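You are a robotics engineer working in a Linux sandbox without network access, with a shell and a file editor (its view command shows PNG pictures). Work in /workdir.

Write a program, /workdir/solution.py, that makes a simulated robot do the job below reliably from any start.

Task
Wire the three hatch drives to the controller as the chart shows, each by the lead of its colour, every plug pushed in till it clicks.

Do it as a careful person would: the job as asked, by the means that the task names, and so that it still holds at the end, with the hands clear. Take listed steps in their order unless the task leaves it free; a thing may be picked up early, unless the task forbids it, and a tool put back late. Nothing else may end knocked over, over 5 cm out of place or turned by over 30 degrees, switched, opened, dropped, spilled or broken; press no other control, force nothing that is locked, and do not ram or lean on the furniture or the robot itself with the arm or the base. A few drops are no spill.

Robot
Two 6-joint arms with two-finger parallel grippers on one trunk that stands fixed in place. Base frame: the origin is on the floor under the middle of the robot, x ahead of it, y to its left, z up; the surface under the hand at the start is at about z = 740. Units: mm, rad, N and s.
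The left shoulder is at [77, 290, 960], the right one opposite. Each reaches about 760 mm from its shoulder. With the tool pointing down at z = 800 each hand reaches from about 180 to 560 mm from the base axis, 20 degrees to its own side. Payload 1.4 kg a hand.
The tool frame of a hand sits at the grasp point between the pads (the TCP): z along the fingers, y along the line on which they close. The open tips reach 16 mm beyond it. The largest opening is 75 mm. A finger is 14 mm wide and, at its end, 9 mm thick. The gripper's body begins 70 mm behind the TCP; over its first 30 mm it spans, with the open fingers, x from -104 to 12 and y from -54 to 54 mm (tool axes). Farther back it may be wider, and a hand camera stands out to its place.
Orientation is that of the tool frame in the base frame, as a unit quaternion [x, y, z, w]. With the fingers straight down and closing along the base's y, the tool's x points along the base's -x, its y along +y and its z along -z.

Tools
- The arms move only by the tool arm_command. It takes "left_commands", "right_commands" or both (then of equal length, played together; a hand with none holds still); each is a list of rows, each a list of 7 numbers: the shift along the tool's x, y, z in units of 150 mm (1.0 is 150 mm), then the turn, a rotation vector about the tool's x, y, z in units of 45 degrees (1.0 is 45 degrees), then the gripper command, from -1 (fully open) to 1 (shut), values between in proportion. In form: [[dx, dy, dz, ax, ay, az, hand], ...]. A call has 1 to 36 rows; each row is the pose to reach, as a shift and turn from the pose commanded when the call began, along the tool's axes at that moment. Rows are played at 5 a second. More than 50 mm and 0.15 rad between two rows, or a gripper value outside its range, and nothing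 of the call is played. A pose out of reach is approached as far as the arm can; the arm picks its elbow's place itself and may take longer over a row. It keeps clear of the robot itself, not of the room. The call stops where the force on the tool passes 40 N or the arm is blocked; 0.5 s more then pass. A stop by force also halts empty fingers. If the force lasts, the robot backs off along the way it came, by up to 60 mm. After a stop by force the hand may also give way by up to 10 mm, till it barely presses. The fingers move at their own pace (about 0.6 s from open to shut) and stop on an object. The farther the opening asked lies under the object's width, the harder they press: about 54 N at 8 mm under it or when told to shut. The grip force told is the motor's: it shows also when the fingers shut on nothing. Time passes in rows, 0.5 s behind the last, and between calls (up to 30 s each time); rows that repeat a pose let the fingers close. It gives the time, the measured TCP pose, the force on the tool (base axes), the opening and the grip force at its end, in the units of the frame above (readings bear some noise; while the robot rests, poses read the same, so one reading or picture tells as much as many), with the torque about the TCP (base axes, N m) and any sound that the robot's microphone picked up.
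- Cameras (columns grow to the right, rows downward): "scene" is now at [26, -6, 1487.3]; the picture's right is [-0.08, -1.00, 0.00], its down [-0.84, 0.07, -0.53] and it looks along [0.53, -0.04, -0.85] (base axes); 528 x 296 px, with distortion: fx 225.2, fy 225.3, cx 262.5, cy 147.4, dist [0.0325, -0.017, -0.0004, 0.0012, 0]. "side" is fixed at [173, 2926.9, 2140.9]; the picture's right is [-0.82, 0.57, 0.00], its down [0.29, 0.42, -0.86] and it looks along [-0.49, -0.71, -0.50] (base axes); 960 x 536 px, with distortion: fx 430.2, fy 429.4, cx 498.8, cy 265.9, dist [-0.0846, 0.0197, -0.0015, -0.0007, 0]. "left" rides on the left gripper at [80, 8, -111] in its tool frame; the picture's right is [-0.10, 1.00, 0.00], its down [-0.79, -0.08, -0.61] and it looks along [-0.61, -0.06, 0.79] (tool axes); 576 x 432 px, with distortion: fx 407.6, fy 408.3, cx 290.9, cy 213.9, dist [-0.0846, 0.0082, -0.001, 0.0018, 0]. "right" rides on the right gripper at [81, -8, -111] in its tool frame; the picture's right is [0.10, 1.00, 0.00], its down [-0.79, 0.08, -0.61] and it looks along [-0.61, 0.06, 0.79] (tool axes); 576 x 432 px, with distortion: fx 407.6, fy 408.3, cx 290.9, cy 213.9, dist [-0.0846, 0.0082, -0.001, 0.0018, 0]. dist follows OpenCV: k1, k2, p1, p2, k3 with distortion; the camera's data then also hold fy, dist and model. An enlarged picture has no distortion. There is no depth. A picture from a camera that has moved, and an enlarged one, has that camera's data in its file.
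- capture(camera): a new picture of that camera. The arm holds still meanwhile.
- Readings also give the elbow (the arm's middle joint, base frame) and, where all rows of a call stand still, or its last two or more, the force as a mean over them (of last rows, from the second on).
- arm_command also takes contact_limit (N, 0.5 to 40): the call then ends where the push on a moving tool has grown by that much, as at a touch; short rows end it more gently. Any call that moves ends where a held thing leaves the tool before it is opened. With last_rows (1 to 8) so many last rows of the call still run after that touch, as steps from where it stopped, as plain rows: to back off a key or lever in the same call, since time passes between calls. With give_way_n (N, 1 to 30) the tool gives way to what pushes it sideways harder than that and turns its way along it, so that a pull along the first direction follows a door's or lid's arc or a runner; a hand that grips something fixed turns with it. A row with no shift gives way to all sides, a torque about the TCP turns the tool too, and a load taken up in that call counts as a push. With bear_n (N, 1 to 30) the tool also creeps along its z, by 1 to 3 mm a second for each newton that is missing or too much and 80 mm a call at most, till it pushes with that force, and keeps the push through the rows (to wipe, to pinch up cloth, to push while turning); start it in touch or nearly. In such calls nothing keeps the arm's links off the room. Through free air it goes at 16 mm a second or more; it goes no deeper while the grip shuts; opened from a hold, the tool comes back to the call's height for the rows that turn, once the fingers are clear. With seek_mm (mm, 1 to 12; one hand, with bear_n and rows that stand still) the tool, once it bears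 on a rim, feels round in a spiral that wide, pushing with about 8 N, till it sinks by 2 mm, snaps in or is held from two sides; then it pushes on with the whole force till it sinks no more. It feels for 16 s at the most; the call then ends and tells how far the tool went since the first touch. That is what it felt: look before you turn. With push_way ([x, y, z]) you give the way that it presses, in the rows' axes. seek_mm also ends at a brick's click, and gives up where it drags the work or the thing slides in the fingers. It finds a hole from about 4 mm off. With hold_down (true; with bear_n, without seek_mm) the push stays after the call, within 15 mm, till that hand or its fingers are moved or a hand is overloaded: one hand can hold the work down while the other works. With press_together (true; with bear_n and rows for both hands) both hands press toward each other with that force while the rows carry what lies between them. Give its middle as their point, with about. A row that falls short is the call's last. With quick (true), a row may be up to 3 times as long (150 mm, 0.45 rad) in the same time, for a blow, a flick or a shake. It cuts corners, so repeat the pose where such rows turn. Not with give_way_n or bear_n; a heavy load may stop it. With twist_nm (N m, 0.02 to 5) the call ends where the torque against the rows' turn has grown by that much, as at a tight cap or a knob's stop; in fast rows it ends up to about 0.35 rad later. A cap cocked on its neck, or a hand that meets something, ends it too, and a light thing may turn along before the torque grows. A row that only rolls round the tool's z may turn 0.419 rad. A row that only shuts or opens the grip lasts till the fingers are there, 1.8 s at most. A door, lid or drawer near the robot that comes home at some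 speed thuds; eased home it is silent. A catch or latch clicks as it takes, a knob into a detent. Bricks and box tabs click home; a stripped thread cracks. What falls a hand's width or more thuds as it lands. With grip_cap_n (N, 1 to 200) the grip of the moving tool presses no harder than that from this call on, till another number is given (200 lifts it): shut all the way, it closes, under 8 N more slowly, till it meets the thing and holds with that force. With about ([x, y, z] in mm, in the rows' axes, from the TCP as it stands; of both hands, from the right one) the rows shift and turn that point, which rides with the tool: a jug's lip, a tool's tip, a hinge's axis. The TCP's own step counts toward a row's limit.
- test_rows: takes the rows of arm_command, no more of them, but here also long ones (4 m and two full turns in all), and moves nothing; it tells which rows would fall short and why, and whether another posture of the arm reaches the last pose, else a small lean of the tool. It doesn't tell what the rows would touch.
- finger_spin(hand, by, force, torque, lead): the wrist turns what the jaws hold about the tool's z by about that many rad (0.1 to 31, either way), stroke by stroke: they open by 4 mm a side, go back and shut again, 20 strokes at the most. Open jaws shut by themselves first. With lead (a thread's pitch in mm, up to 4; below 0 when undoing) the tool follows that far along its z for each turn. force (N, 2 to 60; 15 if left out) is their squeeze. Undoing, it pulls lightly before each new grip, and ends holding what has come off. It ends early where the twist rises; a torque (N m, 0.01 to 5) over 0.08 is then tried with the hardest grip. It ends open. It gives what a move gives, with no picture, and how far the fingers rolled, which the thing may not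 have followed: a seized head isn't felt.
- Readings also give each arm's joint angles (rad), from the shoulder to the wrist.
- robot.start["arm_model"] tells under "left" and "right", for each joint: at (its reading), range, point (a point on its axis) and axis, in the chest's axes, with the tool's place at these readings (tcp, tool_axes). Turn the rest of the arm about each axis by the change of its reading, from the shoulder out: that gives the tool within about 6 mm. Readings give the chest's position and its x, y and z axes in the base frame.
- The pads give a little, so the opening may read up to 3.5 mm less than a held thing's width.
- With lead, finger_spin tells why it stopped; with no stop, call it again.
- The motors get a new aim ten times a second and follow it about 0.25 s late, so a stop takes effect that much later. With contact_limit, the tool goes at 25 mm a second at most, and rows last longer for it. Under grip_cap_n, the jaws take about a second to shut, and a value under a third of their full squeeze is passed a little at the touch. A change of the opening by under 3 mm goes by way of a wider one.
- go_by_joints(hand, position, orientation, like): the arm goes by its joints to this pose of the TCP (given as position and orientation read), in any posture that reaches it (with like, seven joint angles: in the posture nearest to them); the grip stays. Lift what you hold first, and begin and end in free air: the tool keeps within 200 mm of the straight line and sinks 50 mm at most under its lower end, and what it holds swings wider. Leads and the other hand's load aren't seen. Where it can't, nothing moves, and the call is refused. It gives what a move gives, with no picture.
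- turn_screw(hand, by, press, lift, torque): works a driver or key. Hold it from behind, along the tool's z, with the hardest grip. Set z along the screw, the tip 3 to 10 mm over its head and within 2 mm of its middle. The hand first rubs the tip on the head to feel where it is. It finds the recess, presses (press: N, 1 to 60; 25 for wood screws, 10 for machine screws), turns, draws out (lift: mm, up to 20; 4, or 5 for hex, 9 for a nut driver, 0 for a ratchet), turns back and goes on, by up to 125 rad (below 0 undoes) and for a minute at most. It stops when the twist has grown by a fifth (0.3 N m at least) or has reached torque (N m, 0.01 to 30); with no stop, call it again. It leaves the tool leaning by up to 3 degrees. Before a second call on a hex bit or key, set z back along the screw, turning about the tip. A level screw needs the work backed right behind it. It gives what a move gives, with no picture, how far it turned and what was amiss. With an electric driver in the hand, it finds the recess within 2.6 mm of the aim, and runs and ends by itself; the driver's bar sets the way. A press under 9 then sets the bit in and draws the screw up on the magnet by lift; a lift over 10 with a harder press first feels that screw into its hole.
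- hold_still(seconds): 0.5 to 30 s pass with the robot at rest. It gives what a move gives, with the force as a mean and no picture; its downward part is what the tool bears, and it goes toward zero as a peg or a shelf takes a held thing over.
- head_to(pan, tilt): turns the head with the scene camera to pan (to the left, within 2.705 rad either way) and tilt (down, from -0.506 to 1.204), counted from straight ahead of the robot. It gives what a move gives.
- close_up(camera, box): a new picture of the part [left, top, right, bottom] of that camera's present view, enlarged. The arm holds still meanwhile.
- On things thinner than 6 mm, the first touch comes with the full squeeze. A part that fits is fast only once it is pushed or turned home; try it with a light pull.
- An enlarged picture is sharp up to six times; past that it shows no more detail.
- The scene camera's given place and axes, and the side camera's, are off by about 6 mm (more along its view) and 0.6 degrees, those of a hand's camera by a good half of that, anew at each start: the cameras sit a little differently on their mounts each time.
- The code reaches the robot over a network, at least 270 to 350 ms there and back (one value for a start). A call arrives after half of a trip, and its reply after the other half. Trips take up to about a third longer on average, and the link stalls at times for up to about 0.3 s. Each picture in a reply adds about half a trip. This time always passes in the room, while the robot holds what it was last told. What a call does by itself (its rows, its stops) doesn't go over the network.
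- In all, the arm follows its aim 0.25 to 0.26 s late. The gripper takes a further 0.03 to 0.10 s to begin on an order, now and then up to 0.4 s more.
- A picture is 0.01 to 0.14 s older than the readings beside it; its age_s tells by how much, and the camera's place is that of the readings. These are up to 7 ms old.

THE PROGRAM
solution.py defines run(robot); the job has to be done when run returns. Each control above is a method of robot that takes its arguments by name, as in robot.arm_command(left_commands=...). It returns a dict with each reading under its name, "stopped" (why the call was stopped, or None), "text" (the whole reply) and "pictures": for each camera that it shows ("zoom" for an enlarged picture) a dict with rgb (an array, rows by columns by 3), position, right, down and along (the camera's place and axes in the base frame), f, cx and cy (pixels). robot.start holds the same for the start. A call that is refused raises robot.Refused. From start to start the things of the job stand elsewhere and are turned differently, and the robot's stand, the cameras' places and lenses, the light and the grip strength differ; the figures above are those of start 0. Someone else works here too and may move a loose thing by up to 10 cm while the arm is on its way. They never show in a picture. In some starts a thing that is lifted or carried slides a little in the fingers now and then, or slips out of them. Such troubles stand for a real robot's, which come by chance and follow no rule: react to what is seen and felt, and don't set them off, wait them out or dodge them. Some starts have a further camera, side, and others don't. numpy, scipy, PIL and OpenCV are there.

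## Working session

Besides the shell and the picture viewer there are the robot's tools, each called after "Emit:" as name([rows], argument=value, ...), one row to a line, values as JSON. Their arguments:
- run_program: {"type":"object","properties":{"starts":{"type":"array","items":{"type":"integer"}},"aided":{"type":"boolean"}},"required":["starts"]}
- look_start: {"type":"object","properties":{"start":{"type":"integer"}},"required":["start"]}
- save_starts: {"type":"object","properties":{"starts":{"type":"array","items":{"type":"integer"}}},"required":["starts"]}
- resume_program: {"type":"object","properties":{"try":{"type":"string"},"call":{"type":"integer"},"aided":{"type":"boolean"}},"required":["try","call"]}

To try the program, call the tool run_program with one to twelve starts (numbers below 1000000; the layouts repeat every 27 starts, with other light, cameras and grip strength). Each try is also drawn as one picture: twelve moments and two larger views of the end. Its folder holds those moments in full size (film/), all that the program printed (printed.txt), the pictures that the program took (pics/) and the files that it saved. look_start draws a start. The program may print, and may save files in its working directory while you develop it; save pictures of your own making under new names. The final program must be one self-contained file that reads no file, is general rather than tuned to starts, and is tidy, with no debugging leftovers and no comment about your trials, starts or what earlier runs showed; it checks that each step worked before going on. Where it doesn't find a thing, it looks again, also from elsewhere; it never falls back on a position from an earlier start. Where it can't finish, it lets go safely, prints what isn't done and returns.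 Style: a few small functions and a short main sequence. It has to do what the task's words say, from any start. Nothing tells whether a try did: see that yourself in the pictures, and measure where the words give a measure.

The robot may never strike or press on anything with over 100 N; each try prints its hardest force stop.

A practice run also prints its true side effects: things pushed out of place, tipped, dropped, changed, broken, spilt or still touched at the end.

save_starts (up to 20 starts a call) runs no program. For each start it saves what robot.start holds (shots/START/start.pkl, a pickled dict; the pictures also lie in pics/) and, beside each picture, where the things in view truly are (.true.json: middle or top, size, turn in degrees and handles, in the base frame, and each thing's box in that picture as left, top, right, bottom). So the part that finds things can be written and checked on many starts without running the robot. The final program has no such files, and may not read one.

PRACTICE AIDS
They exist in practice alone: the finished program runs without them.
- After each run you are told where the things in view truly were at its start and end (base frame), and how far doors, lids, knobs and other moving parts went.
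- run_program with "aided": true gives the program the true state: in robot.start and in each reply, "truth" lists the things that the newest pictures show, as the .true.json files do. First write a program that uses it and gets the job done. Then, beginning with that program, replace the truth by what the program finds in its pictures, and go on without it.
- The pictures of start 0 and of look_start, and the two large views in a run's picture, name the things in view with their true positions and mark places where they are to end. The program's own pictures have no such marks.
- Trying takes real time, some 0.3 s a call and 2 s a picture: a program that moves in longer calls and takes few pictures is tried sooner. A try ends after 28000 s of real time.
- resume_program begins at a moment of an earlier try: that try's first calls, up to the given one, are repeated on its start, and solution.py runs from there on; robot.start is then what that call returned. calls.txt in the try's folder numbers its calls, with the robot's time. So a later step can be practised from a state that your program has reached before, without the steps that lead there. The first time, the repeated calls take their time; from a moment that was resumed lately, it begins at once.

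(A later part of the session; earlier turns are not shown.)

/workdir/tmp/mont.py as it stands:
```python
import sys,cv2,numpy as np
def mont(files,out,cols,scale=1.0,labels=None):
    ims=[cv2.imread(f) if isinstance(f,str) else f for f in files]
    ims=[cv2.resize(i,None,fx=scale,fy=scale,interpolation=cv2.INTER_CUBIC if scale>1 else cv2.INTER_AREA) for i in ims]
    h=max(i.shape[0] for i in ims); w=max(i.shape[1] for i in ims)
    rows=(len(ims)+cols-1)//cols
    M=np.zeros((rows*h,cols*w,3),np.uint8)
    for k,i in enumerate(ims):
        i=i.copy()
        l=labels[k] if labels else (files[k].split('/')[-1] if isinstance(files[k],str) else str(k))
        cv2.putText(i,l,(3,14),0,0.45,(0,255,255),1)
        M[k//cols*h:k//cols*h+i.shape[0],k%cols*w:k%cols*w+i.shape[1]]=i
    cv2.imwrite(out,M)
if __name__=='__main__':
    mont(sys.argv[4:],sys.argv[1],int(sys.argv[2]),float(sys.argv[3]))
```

View /workdir/tmp/m.png

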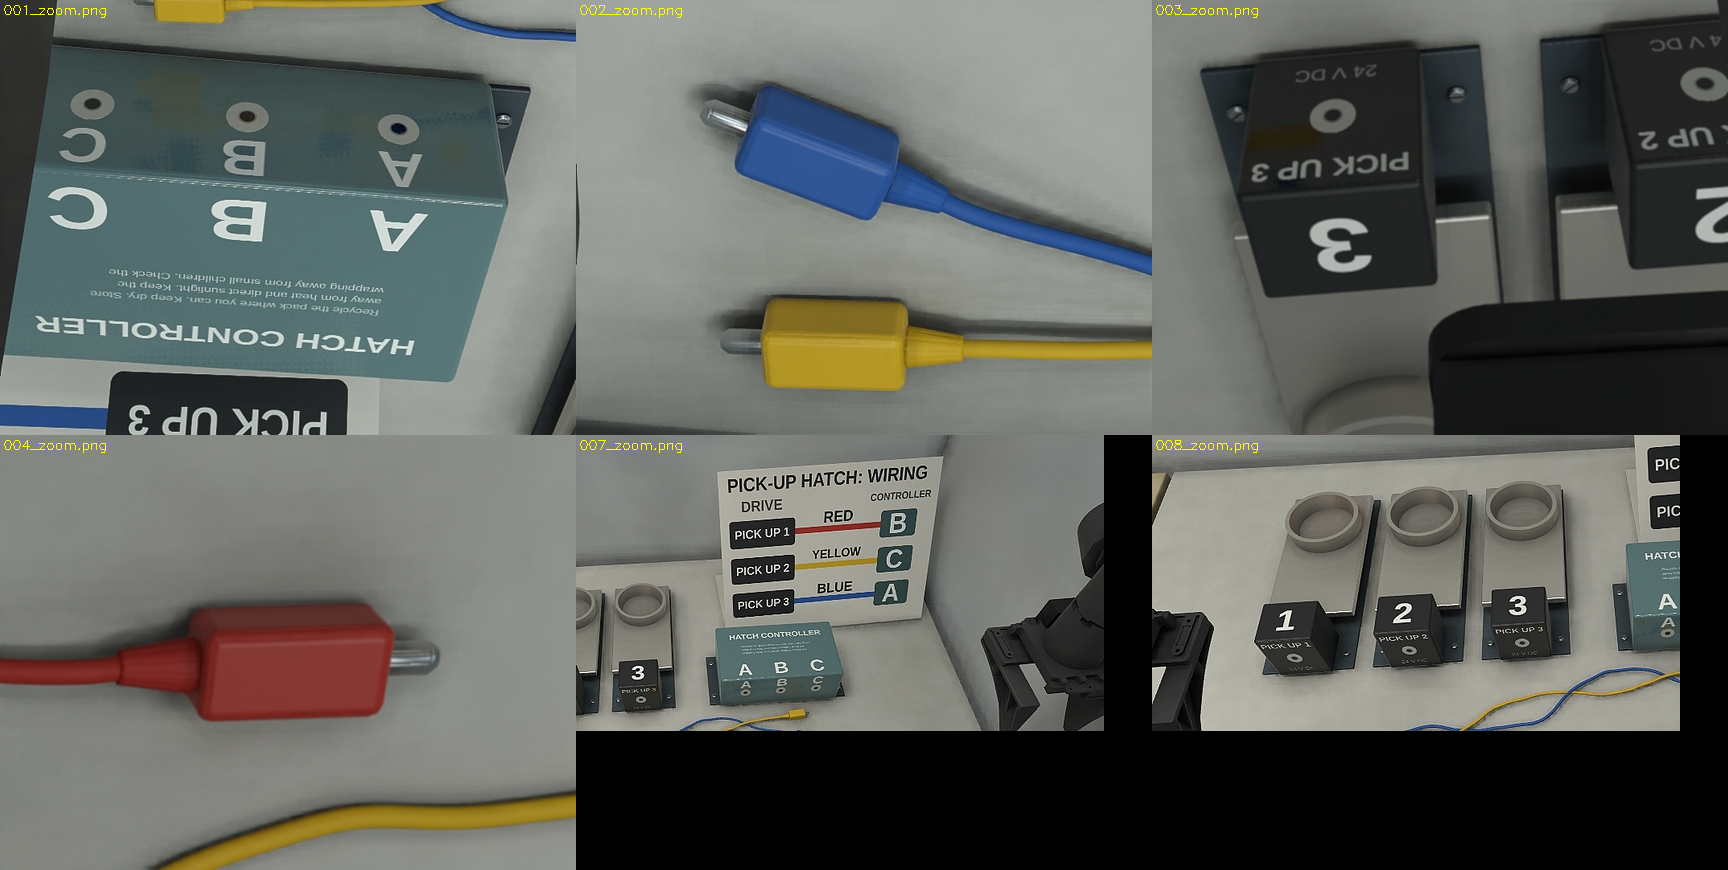

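```bash
cd /workdir; cat > tmp/err.py <<'E'
import pickle,json,glob,numpy as np,cv2
from scipy.spatial.transform import Rotation as Rot
from scipy.optimize import least_squares
np.set_printoptions(precision=1,suppress=True,linewidth=150)
def proj(p,X):
    R=np.array([p['right'],p['down'],p['along']]); q=(np.atleast_2d(X)-p['position'])@R.T
    K=np.array([[p['f'],0,p['cx']],[0,p.get('fy',p['f']),p['cy']],[0,0,1]])
    return cv2.projectPoints(q,np.zeros(3),np.zeros(3),K,np.array(p.get('dist',np.zeros(5)),float))[0][:,0]
for i in range(27):
    s=pickle.load(open(f'shots/{i}/start.pkl','rb'))
    for c in('left','right'):
        p=s['pictures'][c]
        out=[]
        for t in json.load(open(f'shots/{i}/pics/000_{c}.true.json'))['things']:
            if 'plug' in t['name'] and 'box' in t:
                b=np.array(t['box']); m=(b[:2]+b[2:])/2
                out.append(f"{m}{m-proj(p,np.array(t['centre']))[0]}")
        print(i,c,' '.join(out))
E
python3 tmp/err.py; cat shots/4/pics/*.true.json | tr '{' '\n' | grep chart
```

```text
0 left [409.  89.][-11.9   9.9] [554.   91.5][-14.    7.2] [ 30.  258.5][-7.8 14.4] [534.  148.5][-10.4   7.7] [ 10.5 227. ][-3.8 13.9]
0 right [66.5 22. ][-6.5 -4.7] [236.  209.5][-7.4 -3.2] [233. 176.][-6.4 -2.5]
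1 left [ 89.  230.5][-12.5 -15. ] [163.5 141. ][ -9.7 -13.8] [ 90.5 182. ][-11. -16.]
1 right [156.5 128.5][0.8 3.2] [266.   51.5][-2.7  0.2] [179.5 179.5][2.2 1.7]
2 left [437.5 110. ][-38.   -6.8] [501.    3.5][-45.6  -8.6] [493.  155.5][-36.7  -9.6]
2 right [132.5  48.5][-5.6 29.8] [182.  95.][-4.6 24.3] [182.  148.5][-2.7 21.9]
3 left [470.  78.][-10.8 -15.3] [568.5  -5.5][-25.5 -10.7] [521.  165.5][-10.4 -18.7]
3 right [ 93.5 167. ][-12.2  -2.8] [143.5  58.5][-13.2  -4.7] [145.  112.5][-12.5  -4.4]
4 left [472.  103.5][ 0.1 18. ] [441. 178.][ 4.7 18.1] [569.5 140.5][-3.2 19. ] [ 14. 167.][ 9.  11.9]
4 right [103.  -6.][8.1 2.1] [277.   91.5][2.8 3.3]
5 left [583. 162.][-3.4 21.8] [ 30.  197.5][  3.4 -13.3] [458.   88.5][16.1 12.1] [528.5 205.5][ 8.8 18.5]
5 right [195. 167.][-3.2  0.3] [ 39. 126.][ -5.3 -10.3] [152.5 101.5][-0.3 -4.5]
6 left [521.5  64. ][-4.3  6. ]
6 right [196.5  70. ][7.7 2.8] [320.   30.5][7.8 6.5] [164. 126.][5.4 2.6]
7 left [570.5 122.5][-18.8   7. ] [ 10. 209.][-16.8   2.8] [451.  70.][-11.1   4.9] [456. 112.][-11.3   6. ]
7 right [239.  171.5][ 6.7 -8.1] [94.5 87.5][ 10.9 -13.9] [123.5 150. ][  9.  -12.4]
8 left [ 38. 183.][-10.3  19.4] [495.  113.5][-18.7   7.4] [575.5 191.5][-21.8   3.6] [ 55.  251.5][-9.2 19.8]
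8 right [229.5 178.5][7.  3.9] [101.  148.5][6.3 2.9] [208.5 245. ][7.3 5. ]
9 left [484.  153.5][-6.5 -9.2] [570. 112.][-10.9 -13.2] [ 63. 236.][-5.8  9.7] [506. 167.][ -4.8 -10.1] [ 12.5 235.5][-6.6 11.7]
9 right [165.5  77.5][-5.2 15.3] [270.5 173. ][0.2 8.4] [205.  163.5][ 1.8 12.8]
10 left [486.5 140. ][-1.1 17.2] [ 16.5 106.5][-2.2 -1.7] [528.   94.5][-0.1 18.7]
10 right [122. 151.][ 1.8 -7.5] [292.5  95.5][5.3 1.6] [148. 101.][ 4.3 -6.6]
11 left [ 35.5 186.5][-31.5  14.6] [444.5  50. ][-29.9  38.1] [500. 187.][-31.6  34.2]
11 right [299.5 148.5][4.4 2.7] [195.  133.5][4.7 5.7]
12 left [564. 206.][  9.5 -14.2] [ 50.5 178.5][14.7  4.8] [396.  108.5][ 2.9 -8.1] [438.  194.5][ 20.7 -12.8]
12 right [353.  147.5][-3.4  6.1] [123.  120.5][ 7.9 -0.2] [165.5  92.5][7.1 2.2]
13 left [539.  164.5][22.6 -3.8] [  0.5 166. ][ 28.3 -22.9] [ 70.  194.5][ 14.6 -20.8] [573.5 229. ][15.8 -1.5] [ 71.5 252. ][  5.6 -22.7]
13 right [120.5  89. ][10.2 -9.2] [209.  139.5][ 7.2 -9.3] [194.5 210.5][ 18.3 -10.5]
14 left [ 93.5 163. ][-32.4 -19.3] [176. 109.][-28.4 -17.7] [242.  175.5][-28.1 -15.7]
14 right [72.   9.5][-0.1 -2.2] [176.5  83. ][ 1.3 -1.9] [229.  192.5][ 1.8 -1.5]
15 left [465.5 203. ][-17.7  16.3] [413.5 158. ][-13.4  14.4] [467.   87.5][-9.6 19.2]
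15 right [169.5   8.5][ -8.9 -26.7] [135.5  69. ][-10.6 -24.1]
16 left [494.5 109. ][ 10.4 -16.5] [542.  29.][ 12.9 -21.1] [574.  152.5][  6.7 -15.7] [ -2. 120.][19.2 -4.3]
16 right [140.  163.5][-10.9  -1.7] [166.5 109.5][-8.5 -2.6] [239.5  27. ][-11.3  -7.9]
17 left [407.5 107.5][-17.   -3.1] [573.   22.5][-34.1  -3.7] [451.  146.5][-17.2  -3. ]
17 right [178.5 165. ][-13.7   3.2] [338.  28.][-14.   10.3] [238.  56.][-11.9   6.1]
18 left [580.  164.5][-20.7  15.1] [ 19.  173.5][-6.  8.] [468.5  85.5][-6.9 14.3] [536.5 111.5][-8.  15.1] [ -3. 212.][5.4 6.6]
18 right [274.  134.5][-6.   5.4] [115.  137.5][-6.5  5.1] [201.5 171. ][-6.3  6.1]
19 left [462.5 109. ][-11.7  21. ] [586.5  41. ][-43.1  38.9] [  1. 146.][-2.  -9.8]
19 right [145.5 136. ][13.7  9.2] [270.5  43. ][15.3 12.8] [250.  158.5][11.  10.6]
20 left [407.5 157. ][-19.3  14.6] [399. 197.][-31.4  16.9] [513.  208.5][-12.2  11.5] [  4. 278.][-10.1  38.9]
20 right [333.5 262.5][-3.8  2.1] [333.5 208. ][-2.6  2.8] [377.  289.5][-20.3   2.5]
21 left [ 24. 171.][-0.2 -1. ] [485.5  31. ][ 2.4 15.9] [452.  80.][ 1.2 13.9]
21 right [263.5  97. ][ 4.4 13.8] [91.5 16.5][13.8 14.1] [77.  75.5][10.8 11.4]
22 left [404. 158.][-12.   -4.8] [411. 109.][-12.7  -6.1] [490.  186.5][-10.1  -8.1] [ -5. 249.][ 3.5 14. ]
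22 right [277.5 272. ][-37.   -6.2] [279.5 201.5][-40.9  -9.4] [354.  255.5][-36.8 -12.3]
23 left [239.  157.5][1.4 2.5] [141.5  84.5][ 2.8 -3.8] [173.5 172.5][-0.3  0.1]
23 right [260.5 121.5][11.2 -1.4] [188.  41.][10.2 -1.2] [226.  -16.5][26.3 14.1]
24 left [547. 136.][ 25. -20.] [ 5.5 17.5][ 38.5 -12.8] [573.  85.][ 18.3 -20.9]
24 right [119. -11.][29.9 -2.9] [123.   48.5][ 14.8 -12.3]
25 left [ 85.5 118.5][-11.9 -15.8] [ 67.5 215.5][-17.1 -15.2] [187.  171.5][-11.6  -8.7]
25 right [133.  181.5][-4.2 28.5] [580.  265.5][-11.1  20.7] [ 67.  139.5][-2.8 29.8] [217.5 266. ][-4.5 29. ]
26 left [570.   40.5][-2.7  5.7] [545.5  -8.5][ 5.3 14.7] [495.5 119. ][7.7 4.4]
26 right [185.  76.][6.9 8. ] [138.5 155.5][9.  8.2]
"name": "wiring chart", "centre": [709.0, -329.0, 873.0], "size": [420.0, 193.0, 265.0], "yaw": -88.0, "tilt": 0, "foot_top_z": [740.0, 1005.0], "box": [-6, 325, 223, 445]}]}
"name": "wiring chart", "centre": [709.0, -329.0, 873.0], "size": [420.0, 193.0, 265.0], "yaw": -88.0, "tilt": 0, "foot_top_z": [740.0, 1005.0], "box": [-8, 264, 362, 445]}]}
"name": "wiring chart", "centre": [709.0, -329.0, 873.0], "size": [420.0, 193.0, 265.0], "yaw": -88.0, "tilt": 0, "foot_top_z": [740.0, 1005.0], "box": [281, 9, 418, 98]}]}
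"name": "wiring chart", "centre": [709.0, -329.0, 873.0], "size": [420.0, 193.0, 265.0], "yaw": -88.0, "tilt": 0, "foot_top_z": [740.0, 1005.0], "box": [111, 220, 158, 286]}]}
```

```bash
cd /workdir; mkdir -p dev; cat > dev/kin.py <<'E'
import numpy as np
from scipy.spatial.transform import Rotation as Rot
from scipy.optimize import least_squares
J=[0,1,3,4,5,6]
def rot(v): return Rot.from_rotvec(v).as_matrix()
def hand_axes(yaw,pitch,roll=0):
    return rot([0,0,np.radians(yaw)])@rot([np.radians(roll),0,0])@rot([0,-np.radians(pitch),0])@np.diag([-1.,1,-1])
class Kin:
    def __init__(s,start,side):
        m=start['arm_model'][side]; c=np.array(start['chest position'])
        s.at=np.array(m['at'])[J]; s.rng=np.array(m['range'])[J]
        s.pt=np.array(m['point'])[J]+c; s.ax=np.array(m['axis'])[J]; s.ax/=np.linalg.norm(s.ax,axis=1)[:,None]
        s.tcp=np.array(m['tcp'])+c; s.R=Rot.from_matrix(np.array(m['tool_axes']).T).as_matrix()
    def fk(s,q,full=False):
        R=np.eye(3); t=np.zeros(3); P=[];A=[]
        for k in range(6):
            P.append(R@s.pt[k]+t); A.append(R@s.ax[k])
            r=rot(s.ax[k]*(q[k]-s.at[k])); t=R@(s.pt[k]-r@s.pt[k])+t; R=R@r
        return (R@s.tcp+t,R@s.R,np.array(P),np.array(A)) if full else (R@s.tcp+t,R@s.R)
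    def ik(s,p,R,q0=None):
        q=np.array(s.at if q0 is None else q0,float)
        for it in range(60):
            a,B,P,A=s.fk(q,True)
            e=np.r_[p-a,200*Rot.from_matrix(R@B.T).as_rotvec()]
            if np.abs(e).max()<0.05: break
            Jm=np.r_[np.cross(A,a-P).T,200*A.T]
            d=np.linalg.solve(Jm.T@Jm+25*np.eye(6),Jm.T@e)
            q=q+d*min(1,0.4/np.abs(d).max())
        return q,np.abs(e).max(),np.minimum(q-s.rng[:,0],s.rng[:,1]-q)
E
cat > tmp/reach.py <<'E'
import sys,pickle; sys.path.insert(0,'dev')
from kin import *
np.set_printoptions(precision=2,suppress=True,linewidth=170)
s=pickle.load(open('shots/0/start.pkl','rb')); s1=pickle.load(open('shots/20/start.pkl','rb'))
for side in('left','right'):
    k=Kin(s,side); print(k.fk(np.array(s1[side+'_joint angles'])[J])[0],s1[side+'_position'])
k=Kin(s,'left')
for pitch in(0,10,20,30):
    for y in(300,100,0):
        best=None
        for x in range(400,750,10):
            q,e,m=k.ik(np.array([x,y,770.]),hand_axes(0,pitch))
            if e<0.5 and m.min()>0.05: best=x,q
        print(pitch,y,best)
for pitch in (10,25):
  for p in([280,130],[400,130],[520,130],[280,400],[500,440],[380,250],[400,0],[400,-150]):
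    out=[]
    for yaw in(45,60,75,90,105,120,135):
        q,e,m=k.ik(np.array(p+[755.]),hand_axes(yaw,pitch))
        out.append(f"{m.min():5.2f}(j{m.argmin()})" if e<.5 else '   --    ')
    print(pitch,p,' '.join(out))
E
python3 tmp/reach.py
```

```text
[272.03  11.77 994.03] [272.0, 12.3, 994.0]
[ 184.76 -525.47  988.23] [184.8, -525.4, 988.5]
0 300 (550, array([-0.  ,  1.47,  0.24,  1.43,  1.57, -0.  ]))
0 100 (510, array([0.38, 1.42, 0.35, 1.37, 1.57, 0.38]))
0 0 (450, array([0.6 , 1.32, 0.55, 1.27, 1.57, 0.6 ]))
10 300 (590, array([-0.  ,  1.38,  0.41,  1.18,  1.57, -0.  ]))
10 100 (550, array([0.38, 1.36, 0.44, 1.17, 1.63, 0.37]))
10 0 (500, array([0.58, 1.46, 0.24, 1.29, 1.67, 0.58]))
20 300 (630, array([-0.  ,  1.34,  0.51,  0.95,  1.57, -0.  ]))
20 100 (590, array([0.37, 1.33, 0.53, 0.96, 1.7 , 0.35]))
20 0 (540, array([0.57, 1.38, 0.43, 1.04, 1.76, 0.55]))
30 300 (670, array([-0.  ,  1.33,  0.56,  0.72,  1.57, -0.  ]))
30 100 (630, array([0.36, 1.32, 0.59, 0.74, 1.75, 0.32]))
30 0 (580, array([0.56, 1.35, 0.52, 0.81, 1.84, 0.5 ]))
10 [280, 130]  0.67(j5)  0.41(j5)  0.14(j5) -0.13(j5) -0.41(j5) -0.68(j5) -0.95(j5)
10 [400, 130]  0.85(j5)  0.59(j5)  0.32(j5)  0.05(j5) -0.21(j5) -0.48(j5) -0.75(j5)
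10 [520, 130]  0.62(j3)  0.58(j3)  0.43(j5)  0.16(j5) -0.11(j5) -0.38(j5) -0.64(j5)
10 [280, 400]  0.58(j2)  0.58(j2)  0.58(j2)  0.58(j2)  0.57(j2)  0.45(j5)  0.18(j5)
10 [500, 440]  0.82(j3)  0.79(j3)  0.76(j3)  0.72(j3)  0.57(j5)  0.30(j5)  0.03(j5)
10 [380, 250]  0.95(j2)  0.90(j5)  0.64(j5)  0.38(j5)  0.11(j5) -0.16(j5) -0.43(j5)
10 [400, 0]  0.58(j5)  0.32(j5)  0.05(j5) -0.22(j5) -0.48(j5) -0.75(j5) -1.02(j5)
10 [400, -150]    --        --        --        --        --        --        --    
25 [280, 130]  0.51(j5)  0.22(j5) -0.05(j5) -0.30(j5) -0.54(j5) -0.76(j5) -0.98(j5)
25 [400, 130]  0.76(j5)  0.47(j5)  0.18(j5) -0.09(j5) -0.34(j5) -0.58(j5) -0.81(j5)
25 [520, 130]  0.83(j3)  0.61(j5)  0.32(j5)  0.04(j5) -0.22(j5)    --        --    
25 [280, 400]  0.33(j2)  0.37(j2)  0.42(j2)  0.48(j2)  0.53(j5)  0.25(j5) -0.02(j5)
25 [500, 440]  1.25(j3)  1.15(j3)  1.01(j3)  0.76(j5)  0.47(j5)  0.18(j5) -0.09(j5)
25 [380, 250]  0.78(j2)  0.79(j5)  0.50(j5)  0.22(j5) -0.05(j5) -0.31(j5) -0.55(j5)
25 [400, 0]  0.48(j5)  0.20(j5) -0.07(j5) -0.33(j5) -0.57(j5) -0.80(j5) -1.03(j5)
25 [400, -150]    --        --        --        --        --        --        --    
```

```bash
cd /workdir; cat > dev/base.py <<'E'
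import numpy as np, pickle
from kin import *
SIDES=('left','right')
class Rig:
    def __init__(s,robot):
        s.robot=robot; s.r=robot.start; s.log=[('start',{},robot.start)]
        s.cmd={h:s.pose(h) for h in SIDES}; s.grip={h:(-1. if s.r[h+'_grip_width']>70 else 1.) for h in SIDES}
    def pose(s,h): return np.array(s.r[h+'_position']),Rot.from_quat(s.r[h+'_orientation']).as_matrix()
    def call(s,name,**k):
        r=getattr(s.robot,name)(**k); s.log.append((name,dict(k,cmd=dict(s.cmd)),r))
        if 'left_position' in r: s.r=r
        return r
    def move(s,goals,step=30,turn=0.12,grip={},rest=0,**k):
        n=1; D={}
        for h,(p,R) in goals.items():
            p0,R0=s.cmd[h]; d=R0.T@(np.array(p)-p0); w=Rot.from_matrix(R0.T@R).as_rotvec(); D[h]=d,w
            n=max(n,int(np.ceil(max(np.linalg.norm(d)/step,np.linalg.norm(w)/turn))))
        n=min(n,36-rest); s.grip.update(grip)
        rows={h+'_commands':[[*(d*min(1,i/n)/150),*(w*min(1,i/n)/(np.pi/4)),s.grip[h]] for i in range(1,n+1+rest)] for h,(d,w) in D.items()}
        for h,(p,R) in goals.items(): s.cmd[h]=np.array(p,float),R
        r=s.call('arm_command',**{a:np.array(b).tolist() for a,b in rows.items()},**k)
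        if r['stopped']:
            print('STOP',r['stopped'])
            for h in goals: s.cmd[h]=s.pose(h)
        return r
    def err(s,h):
        p,R=s.pose(h); return np.round(p-s.cmd[h][0],1),np.round(np.degrees(Rot.from_matrix(R@s.cmd[h][1].T).as_rotvec()),1)
    def save(s,name='log.pkl'): pickle.dump(s.log,open(name,'wb'))
E
cat > solution.py <<'E'
import sys; sys.path.insert(0,'/workdir/dev')
from base import *
def run(robot):
    g=Rig(robot)
    P=[((330,220,950),0,0),((330,220,950),0,30),((330,220,950),0,55),((400,200,860),0,30),((450,200,820),0,30),((380,330,900),-25,25),((380,120,900),25,25),
       ((350,250,900),60,10),((350,250,900),90,10),((330,300,900),-45,10),((420,250,880),0,10),((420,250,880),0,40),((420,250,880),0,10),((330,220,950),0,30),((330,220,950),0,0)]
    for p,yaw,pitch in P:
        p=np.array(p,float)
        g.move({'left':(p,hand_axes(yaw,pitch)),'right':(p*[1,-1,1],hand_axes(-yaw,pitch))})
        print(p,yaw,pitch,g.err('left'),g.err('right'),g.r['left_force'],g.r['right_force'])
        for h in SIDES: g.call('capture',camera=h)
    g.save()
E
```

```text
(no output)
```

Emit:
run_program(starts=[0,2,11,22], aided=true)

```text
start 0: the program ran to its end; ended at 44 s after 45 calls; force stops 0; side effects: none; picture: runs/005_start0/film.png
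truly, at the start (base frame, mm): red lead middle [342.0, -54.0, 743.0]; red plug middle [362.0, 249.0, 747.0], turned 169.0 degrees; red plug middle [316.0, -357.0, 747.0], turned -157.0 degrees; yellow lead middle [458.0, 101.0, 744.0]; yellow plug middle [377.0, 387.0, 747.0], turned 36.0 degrees; yellow plug middle [517.0, -192.0, 748.0], turned -86.0 degrees; blue lead middle [473.0, 86.0, 744.0]; blue plug middle [435.0, 380.0, 747.0], turned -47.0 degrees; blue plug middle [469.0, -198.0, 747.0], turned -85.0 degrees
truly, at the end (base frame, mm): red lead middle [342.0, -54.0, 743.0]; red plug middle [362.0, 249.0, 747.0], turned 169.0 degrees; red plug middle [316.0, -357.0, 747.0], turned -157.0 degrees; yellow lead middle [458.0, 101.0, 744.0]; yellow plug middle [377.0, 387.0, 747.0], turned 36.0 degrees; yellow plug middle [517.0, -192.0, 748.0], turned -86.0 degrees; blue lead middle [473.0, 86.0, 744.0]; blue plug middle [435.0, 380.0, 747.0], turned -47.0 degrees; blue plug middle [469.0, -198.0, 747.0], turned -85.0 degrees
[330. 220. 950.] 0 0 (array([-0.3, -1.1,  0.1]), array([ 0.3,  0. , -0.1])) (array([2.3, 3.6, 5.7]), array([ 0.3, -0.7,  0.1])) [2.2, -1.2, 0.8] [1.2, 1.1, 1.6]
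[330. 220. 950.] 0 30 (array([-0.2,  0.8,  0.4]), array([0.1, 0.6, 0.1])) (array([1.8, 0.9, 0.3]), array([-0. ,  0.6,  0.1])) [2.6, -0.3, 1.1] [3.7, 0.1, 1.2]
[330. 220. 950.] 0 55 (array([ 0.9, -0.2,  0.8]), array([-0.5,  0.7,  0.5])) (array([0.8, 1.5, 1.8]), array([ 0.7,  0.6, -0. ])) [2.0, -0.6, 1.0] [2.1, 0.7, 1.6]
[400. 200. 860.] 0 30 (array([ 0.9, -1.2,  0.4]), array([-0.1, -1.1, -0.4])) (array([-1.9,  3.2,  1.1]), array([-0. , -0.6,  0.1])) [-4.0, 0.3, -0.7] [-3.2, -0.5, -0.9]
[450. 200. 820.] 0 30 (array([-4.7,  0.5,  1. ]), array([0.1, 0.3, 0.3])) (array([-4.2,  1. ,  1.6]), array([-0.1,  0.3, -0. ])) [-5.0, 0.4, 1.7] [-4.8, -1.6, 0.7]
[380. 330. 900.] -25 25 (array([-2.2, -1.2, -8.7]), array([-0.,  1., -0.])) (array([ 0.2,  2. , -6.2]), array([-0.1,  1.1, -0.2])) [-0.9, -1.0, -2.7] [-0.4, 1.3, -1.7]
[380. 120. 900.] 25 25 (array([-0.9,  1.2,  0.6]), array([-0.6, -0.3, -0.3])) (array([-0.2, -1.6,  2.3]), array([ 0.3, -0.3,  0.2])) [-2.7, 3.2, -1.5] [-2.1, -3.9, -1.1]
[350. 250. 900.] 60 10 (array([ 3. , -1.1, -2.2]), array([ 0.2, -0.2, -1. ])) (array([ 3.5,  1.1, -2.2]), array([-0.7, -0.5,  0.7])) [3.2, 0.1, -0.1] [2.4, 0.9, -0.5]
[350. 250. 900.] 90 10 (array([ 1.6, -2. , -1.5]), array([-0.2,  0.1, -0.4])) (array([ 2.4,  1.3, -1.4]), array([ 0. , -0.2,  0.4])) [-0.6, 0.6, -0.9] [-1.0, 0.7, -0.8]
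[330. 300. 900.] -45 10 (array([ 2.5, -1.1, -1. ]), array([ 0.3, -0.3,  0. ])) (array([ 3.9,  1.7, -0.3]), array([-0.1, -0.6, -0.2])) [-2.3, -1.1, -0.8] [3.8, 0.5, 0.0]
[420. 250. 880.] 0 10 (array([-2. ,  1.5, -0.1]), array([-0.3, -0.4, -0.3])) (array([-2.9, -1.5,  2.2]), array([ 0.3, -0.3,  0. ])) [-4.3, 1.4, 0.4] [-3.6, -2.4, -2.0]
[420. 250. 880.] 0 40 (array([ 0. ,  0.2, -2.5]), array([-0.3,  1. ,  0. ])) (array([ 1.4, -0.6, -0.5]), array([ 0.7,  0.7, -0.1])) [1.6, 0.4, 1.2] [3.6, 0.7, 0.5]
[420. 250. 880.] 0 10 (array([-1.8, -0.3,  1.1]), array([ 0.4, -0.6, -0.1])) (array([-2.4,  1.2,  1. ]), array([-0.2, -0.6,  0.2])) [-5.9, -0.5, -1.5] [-5.5, -0.8, -0.8]
[330. 220. 950.] 0 30 (array([-0.5, -0.1,  3.6]), array([-0.3,  0.9, -0.2])) (array([4.1, 1. , 1.9]), array([ 0.4, -0.1, -0. ])) [2.0, 0.6, 1.1] [3.3, 1.0, 2.2]
[330. 220. 950.] 0 0 (array([-1.6, -0.3,  0.8]), array([ 0.3, -0.6, -0.1])) (array([-1.9,  0.7,  0.5]), array([-0.5, -0.5,  0. ])) [-4.6, 0.7, -1.7] [-5.3, -0.8, -1.3]

start 2: the program ran to its end; ended at 46 s after 45 calls; force stops 0; side effects: none; picture: runs/005_start2/film.png
truly, at the start (base frame, mm): red lead middle [369.0, -100.0, 745.0]; red plug middle [371.0, 196.0, 747.0], turned -111.0 degrees; red plug middle [325.0, -381.0, 748.0], turned -119.0 degrees; yellow lead middle [352.0, -44.0, 744.0]; yellow plug middle [280.0, 242.0, 747.0], turned -35.0 degrees; yellow plug middle [370.0, -339.0, 747.0], turned 68.0 degrees; blue lead middle [433.0, -41.0, 743.0]; blue plug middle [431.0, 263.0, 747.0], turned -62.0 degrees; blue plug middle [430.0, -344.0, 747.0], turned -124.0 degrees
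truly, at the end (base frame, mm): red lead middle [369.0, -100.0, 745.0]; red plug middle [371.0, 196.0, 747.0], turned -111.0 degrees; red plug middle [325.0, -381.0, 748.0], turned -119.0 degrees; yellow lead middle [352.0, -44.0, 744.0]; yellow plug middle [280.0, 242.0, 747.0], turned -35.0 degrees; yellow plug middle [370.0, -339.0, 747.0], turned 68.0 degrees; blue lead middle [433.0, -41.0, 743.0]; blue plug middle [431.0, 263.0, 747.0], turned -62.0 degrees; blue plug middle [430.0, -344.0, 747.0], turned -124.0 degrees; wiring chart middle [753.0, -299.0, 873.0], turned -103.0 degrees
[330. 220. 950.] 0 0 (array([-0.3,  1. ,  1.6]), array([0.3, 0.1, 0.1])) (array([ 0.8, -0.4,  5. ]), array([ 0.2, -0.6,  0.2])) [2.7, -1.1, 0.4] [0.0, -0.8, 1.0]
[330. 220. 950.] 0 30 (array([0. , 1.1, 0. ]), array([-0. ,  0.7, -0.4])) (array([-1. ,  0. , -0.3]), array([0.3, 0.8, 0.2])) [3.1, -0.3, 1.8] [2.7, 0.5, 2.1]
[330. 220. 950.] 0 55 (array([-0.3,  0. ,  1.2]), array([-0.3,  0.7,  0.6])) (array([0. , 0.4, 0.2]), array([ 0.2,  0.6, -0.2])) [2.5, -1.5, 2.1] [1.3, 1.9, 3.2]
[400. 200. 860.] 0 30 (array([-1., -1.,  2.]), array([ 0.3, -0.9, -0.3])) (array([-0.3,  1.2,  0.2]), array([-0.1, -0.7,  0.3])) [-3.8, 0.9, -1.4] [-4.4, -1.5, 0.5]
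[450. 200. 820.] 0 30 (array([-4.2, -2.1,  2.3]), array([ 0.3, -0. ,  0.3])) (array([-3.5, -0.3,  1.5]), array([-0.1,  0.2, -0.3])) [-3.8, 0.6, 0.0] [-4.3, 0.5, 1.3]
[380. 330. 900.] -25 25 (array([-1.2, -2.8, -5.5]), array([0.1, 1.2, 0.3])) (array([-2.8,  1.4, -6.6]), array([-0.2,  0.8, -0.3])) [-0.4, 0.2, -2.3] [0.5, 1.3, -2.2]
[380. 120. 900.] 25 25 (array([-1.3,  0.4, -0.1]), array([-0.5, -0.2, -0.3])) (array([ 2.9, -0.8,  1.4]), array([ 0.4, -0.3,  0. ])) [-0.6, 0.8, -1.3] [-3.6, -3.6, -1.7]
[350. 250. 900.] 60 10 (array([ 1.4, -1.3, -1.1]), array([ 0.3, -0.2, -1.1])) (array([ 4.8,  1.9, -1.8]), array([-0.2, -0.2,  0.8])) [3.9, -0.7, 0.5] [3.6, 0.6, 1.2]
[350. 250. 900.] 90 10 (array([-0.7, -0.9, -1.1]), array([-0.1,  0.4, -0.5])) (array([ 2.7,  1. , -1.3]), array([ 0.3, -0.2,  0.6])) [1.8, 0.2, -1.5] [2.5, 0.3, 0.6]
[330. 300. 900.] -45 10 (array([ 2.7, -0.7, -0.7]), array([ 0.4, -0.1,  0.3])) (array([ 3.8,  0. , -0.2]), array([-0.2, -0.2, -0.4])) [2.1, -2.2, 0.0] [4.0, 0.4, 0.4]
[420. 250. 880.] 0 10 (array([-2.4,  1.1,  1.8]), array([-0.3, -0.6, -0.5])) (array([-0.2,  0.3,  1.7]), array([ 0.4, -0.7,  0.3])) [-4.8, 1.1, -1.6] [-4.1, -1.5, -1.0]
[420. 250. 880.] 0 40 (array([-0.6,  0. , -2.5]), array([-0.1,  1. , -0. ])) (array([ 0.1, -0.2, -1.3]), array([ 0.3,  1.1, -0.1])) [0.6, -0.3, 0.2] [4.1, -0.1, 0.3]
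[420. 250. 880.] 0 10 (array([-0.9, -1.5,  1.4]), array([ 0.2, -0.7, -0.1])) (array([-0.5, -0.3,  1.7]), array([-0.3, -0.8, -0. ])) [-4.5, 0.4, 0.2] [-4.4, -0.1, -1.4]
[330. 220. 950.] 0 30 (array([-2.9,  0.6,  0.2]), array([ 0.1,  0.7, -0.1])) (array([ 2. , -0.1,  1.2]), array([0.3, 0.7, 0.3])) [4.2, 0.0, 1.5] [2.1, -0.9, 1.1]
[330. 220. 950.] 0 0 (array([-2.4, -0.8,  0.4]), array([ 0.2, -0.5,  0.1])) (array([-1.3,  0.2,  0.8]), array([-0.1, -0.7, -0.1])) [-5.5, 1.3, -0.8] [-4.5, -1.3, -0.8]

start 11: the program ran to its end; ended at 51 s after 45 calls; force stops 0; side effects: none; picture: runs/005_start11/film.png
truly, at the start (base frame, mm): red lead middle [386.0, 37.0, 743.0]; red plug middle [387.0, -263.0, 747.0], turned -151.0 degrees; yellow lead middle [246.0, -164.0, 743.0]; yellow plug middle [272.0, 138.0, 747.0], turned -51.0 degrees; blue lead middle [414.0, -81.0, 744.0]; blue plug middle [410.0, 217.0, 747.0], turned -89.0 degrees; blue plug middle [377.0, -364.0, 747.0], turned -55.0 degrees
truly, at the end (base frame, mm): red lead middle [386.0, 37.0, 743.0]; red plug middle [371.0, 340.0, 747.0], turned -20.0 degrees; red plug middle [387.0, -263.0, 747.0], turned -151.0 degrees; yellow lead middle [246.0, -164.0, 743.0]; yellow plug middle [272.0, 138.0, 747.0], turned -51.0 degrees; blue lead middle [414.0, -81.0, 744.0]; blue plug middle [410.0, 217.0, 747.0], turned -89.0 degrees; blue plug middle [377.0, -364.0, 747.0], turned -55.0 degrees; wiring chart middle [695.0, -375.0, 873.0], turned -97.0 degrees
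[330. 220. 950.] 0 0 (array([ 1.8, -2.1, -0.2]), array([ 0.1,  0.2, -0.1])) (array([-2.8, -1.6,  0.2]), array([0.3, 0.5, 0.1])) [2.3, -1.4, 1.0] [-3.9, -1.5, -2.1]
[330. 220. 950.] 0 30 (array([0.3, 0.8, 0.2]), array([ 0.1,  0.9, -0.1])) (array([ 2.2, -0.3,  0.4]), array([-0.1,  0.6, -0. ])) [2.4, 0.5, 1.8] [2.8, 0.6, 2.1]
[330. 220. 950.] 0 55 (array([0.6, 0.3, 0.6]), array([-0.3,  0.7,  0.4])) (array([0. , 0.7, 0. ]), array([ 0.4,  0.5, -0. ])) [3.2, 0.1, 1.4] [3.1, 0.7, 2.3]
[400. 200. 860.] 0 30 (array([ 1.5, -0.8,  0.8]), array([ 0.4, -0.7, -0.7])) (array([-0.4, -1.4, -1. ]), array([ 0. , -0.7,  0. ])) [-4.6, 0.5, -0.7] [-2.3, -0.7, -0.6]
[450. 200. 820.] 0 30 (array([-12.1,   1. ,   6. ]), array([0.6, 1.6, 0.1])) (array([-11.7,  -0.5,   3.6]), array([-0. ,  1.8,  0.9])) [-10.3, 0.4, 8.1] [-5.3, -0.4, 0.9]
[380. 330. 900.] -25 25 (array([-3.3,  0.2, -8.2]), array([0.1, 1. , 0. ])) (array([-3. ,  1.3, -8.2]), array([-0.2,  1.1, -0.5])) [1.3, -0.7, -1.8] [-0.5, -0.3, -2.7]
[380. 120. 900.] 25 25 (array([-1.3,  2.3, -0.4]), array([-0.4, -0.1, -0.4])) (array([ 0.1, -2.5,  0.3]), array([ 0.3, -0. ,  0.2])) [-2.9, 3.9, -1.3] [-2.8, -2.7, -1.4]
[350. 250. 900.] 60 10 (array([ 3.9, -1.5, -1.8]), array([ 0.3, -0.5, -0.8])) (array([ 3.1,  0.5, -1.5]), array([-0.3, -0.4,  0.6])) [3.4, -0.6, 0.0] [2.5, 0.1, 0.1]
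[350. 250. 900.] 90 10 (array([ 2.3, -1.1, -1.3]), array([-0.2, -0. , -0.7])) (array([ 2.2,  0.6, -1.8]), array([ 0.2, -0. ,  0.6])) [3.3, -1.6, 0.9] [0.8, 0.4, -1.2]
[330. 300. 900.] -45 10 (array([ 3.4, -1.1, -0.2]), array([0.3, 0.1, 0.2])) (array([ 2.8,  0.1, -1.1]), array([-0.4,  0. , -0.3])) [2.3, -0.3, -0.9] [2.6, 1.0, 0.0]
[420. 250. 880.] 0 10 (array([-0.7,  1.5,  0.5]), array([-0.3, -0.4, -0.3])) (array([-0.6, -1.3,  1.4]), array([ 0.2, -0.2,  0. ])) [-0.7, 1.2, -0.1] [-4.2, -1.5, -1.3]
[420. 250. 880.] 0 40 (array([ 0. ,  0.8, -2.3]), array([-0.2,  0.8,  0.2])) (array([ 0.5, -0.3, -2.1]), array([ 0.2,  0.6, -0.2])) [3.1, 0.5, 0.4] [2.3, 1.2, -0.2]
[420. 250. 880.] 0 10 (array([-0.7, -1. ,  1.1]), array([ 0.4, -0.9, -0.3])) (array([-1.4,  0.3,  1. ]), array([-0.2, -0.6, -0. ])) [-4.7, 0.4, -0.5] [-6.0, -0.3, -0.8]
[330. 220. 950.] 0 30 (array([-0.5,  0.4, -2.5]), array([ 0.3,  1.2, -0.1])) (array([ 1.5, -0.1, -0.3]), array([0.1, 0.5, 0.4])) [2.7, -0.1, 1.0] [2.5, -0.2, 2.2]
[330. 220. 950.] 0 0 (array([-1.5, -1.1,  0.1]), array([ 0.3, -0.8, -0.1])) (array([-2.7, -0.4, -0.5]), array([-0.3, -0.5, -0.1])) [-3.8, 0.3, -0.8] [-4.1, -0.3, -1.1]

start 22: the program ran to its end; ended at 48 s after 45 calls; force stops 0; side effects: none; picture: runs/005_start22/film.png
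truly, at the start (base frame, mm): red lead middle [463.0, -174.0, 744.0]; red plug middle [417.0, 123.0, 747.0], turned 41.0 degrees; red plug middle [497.0, -473.0, 747.0], turned -147.0 degrees; yellow lead middle [372.0, -177.0, 743.0]; yellow plug middle [365.0, 126.0, 747.0], turned -44.0 degrees; yellow plug middle [385.0, -481.0, 747.0], turned 131.0 degrees; blue lead middle [477.0, -82.0, 743.0]; blue plug middle [466.0, 219.0, 747.0], turned -94.0 degrees; blue plug middle [466.0, -377.0, 748.0], turned -104.0 degrees
truly, at the end (base frame, mm): red lead middle [463.0, -174.0, 744.0]; red plug middle [417.0, 123.0, 747.0], turned 41.0 degrees; red plug middle [497.0, -473.0, 747.0], turned -147.0 degrees; yellow lead middle [372.0, -177.0, 743.0]; yellow plug middle [365.0, 126.0, 747.0], turned -44.0 degrees; yellow plug middle [385.0, -481.0, 747.0], turned 131.0 degrees; blue lead middle [477.0, -82.0, 743.0]; blue plug middle [466.0, 219.0, 747.0], turned -94.0 degrees; blue plug middle [466.0, -377.0, 748.0], turned -104.0 degrees
[330. 220. 950.] 0 0 (array([ 0.9,  0. , -1.8]), array([ 0.6,  0.3, -0.2])) (array([-3.4, -2.8,  0.9]), array([ 0.1,  0.3, -0.2])) [0.9, -0.2, 1.3] [-4.2, -1.3, -1.2]
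[330. 220. 950.] 0 30 (array([1.4, 0.5, 0.3]), array([ 0.1,  0.6, -0.2])) (array([0.6, 0.3, 0.1]), array([-0.1,  0.6, -0. ])) [4.5, -1.5, 2.7] [0.3, -0.7, 0.6]
[330. 220. 950.] 0 55 (array([ 0.4, -0.6,  0.2]), array([-0.4,  0.7,  0.2])) (array([ 0. , -0.6, -0.2]), array([ 0.2,  0.6, -0.2])) [2.7, -0.5, 2.0] [2.1, 0.1, 0.2]
[400. 200. 860.] 0 30 (array([-0.3,  0.1,  0.4]), array([-0.1, -0.9, -0. ])) (array([ 0.8, -0.7,  1.5]), array([-0.1, -1.4,  0.6])) [-4.8, 1.5, -0.6] [-4.6, -2.2, 0.7]
[450. 200. 820.] 0 30 (array([-4.8,  1. ,  1. ]), array([0.2, 0.1, 0.1])) (array([-4.4, -0.5,  1.7]), array([-0.3,  0.1, -0.1])) [-3.6, 0.1, 0.9] [-4.2, -0.4, -0.1]
[380. 330. 900.] -25 25 (array([-4. ,  0.5, -8.1]), array([-0.1,  1. ,  0.2])) (array([-2.9,  0.6, -6.5]), array([-0.2,  1. , -0.1])) [0.2, -1.6, -2.3] [-0.7, 1.4, -2.8]
[380. 120. 900.] 25 25 (array([-1.4,  2.4,  1. ]), array([-0.3, -0.1, -0.2])) (array([-0.9, -1.5,  1.4]), array([0.4, 0.1, 0.2])) [-4.1, 3.6, -1.9] [-2.9, -3.8, -0.1]
[350. 250. 900.] 60 10 (array([ 1.7, -1. , -1.2]), array([ 0.4, -0.1, -0.8])) (array([ 4.2,  0.5, -2.1]), array([-0.4, -0.3,  0.8])) [4.0, -0.9, 0.0] [4.0, 0.3, 0.4]
[350. 250. 900.] 90 10 (array([-0.1, -0.7, -1.3]), array([-0.1,  0.4, -0.5])) (array([ 2.4,  1.3, -1.1]), array([ 0.2, -0. ,  0.7])) [-0.2, 0.0, -0.5] [0.9, 0.0, -0.5]
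[330. 300. 900.] -45 10 (array([ 3.4, -0.1, -0.3]), array([ 0.4, -0.2,  0.5])) (array([ 2.6,  0.2, -1. ]), array([-0.3,  0.1, -0.2])) [2.9, -0.4, 0.1] [0.8, -0.7, -0.4]
[420. 250. 880.] 0 10 (array([-1.2,  0.9,  1.3]), array([-0.3, -0.4, -0.1])) (array([-0.5, -0.3,  2.1]), array([ 0.2, -0.6,  0.2])) [-5.4, 1.1, -1.0] [-5.3, -0.4, -0.5]
[420. 250. 880.] 0 40 (array([ 0.6,  0.7, -2. ]), array([-0.3,  0.6,  0.1])) (array([ 1.1, -1. , -1.5]), array([ 0.3,  0.8, -0.2])) [3.3, 0.4, 0.7] [2.1, 0.7, 0.4]
[420. 250. 880.] 0 10 (array([-1.7, -0.5,  1.5]), array([ 0.2, -0.3, -0.1])) (array([-1.5, -0.4,  2.2]), array([-0.4, -0.8,  0.2])) [-5.0, 0.3, -0.2] [-4.0, -0.1, -1.1]
[330. 220. 950.] 0 30 (array([ 2.6,  2.5, -0.5]), array([-0.3,  0.5,  0.1])) (array([-0.1, -0.8, -1.5]), array([0.2, 0.9, 0.1])) [3.0, 0.0, 1.8] [2.9, 0.0, 1.0]
[330. 220. 950.] 0 0 (array([-1.6,  0.2,  0.2]), array([ 0.3, -0.6,  0. ])) (array([-1.1,  0. ,  0.2]), array([ 0. , -0.6,  0. ])) [-4.3, 1.4, -2.0] [-3.6, -0.5, -1.7]
```

```bash
cd /workdir; ls runs runs/*start0 | head -40
```

```text
runs:
002_start1
004_start0
005_start0
005_start11
005_start2
005_start22

runs/004_start0:
calls.txt
film
film.png
pics
printed.txt
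solution.py

runs/005_start0:
calls.txt
film
film.png
log.pkl
pics
printed.txt
solution.py
```

```bash
cd /workdir; d=runs/005_start11/pics; python3 tmp/mont.py tmp/m.png 4 0.85 $(ls $d/*left.png $d/*right.png | sort | sed -n 3,22p)
```

```text
(no output)
```

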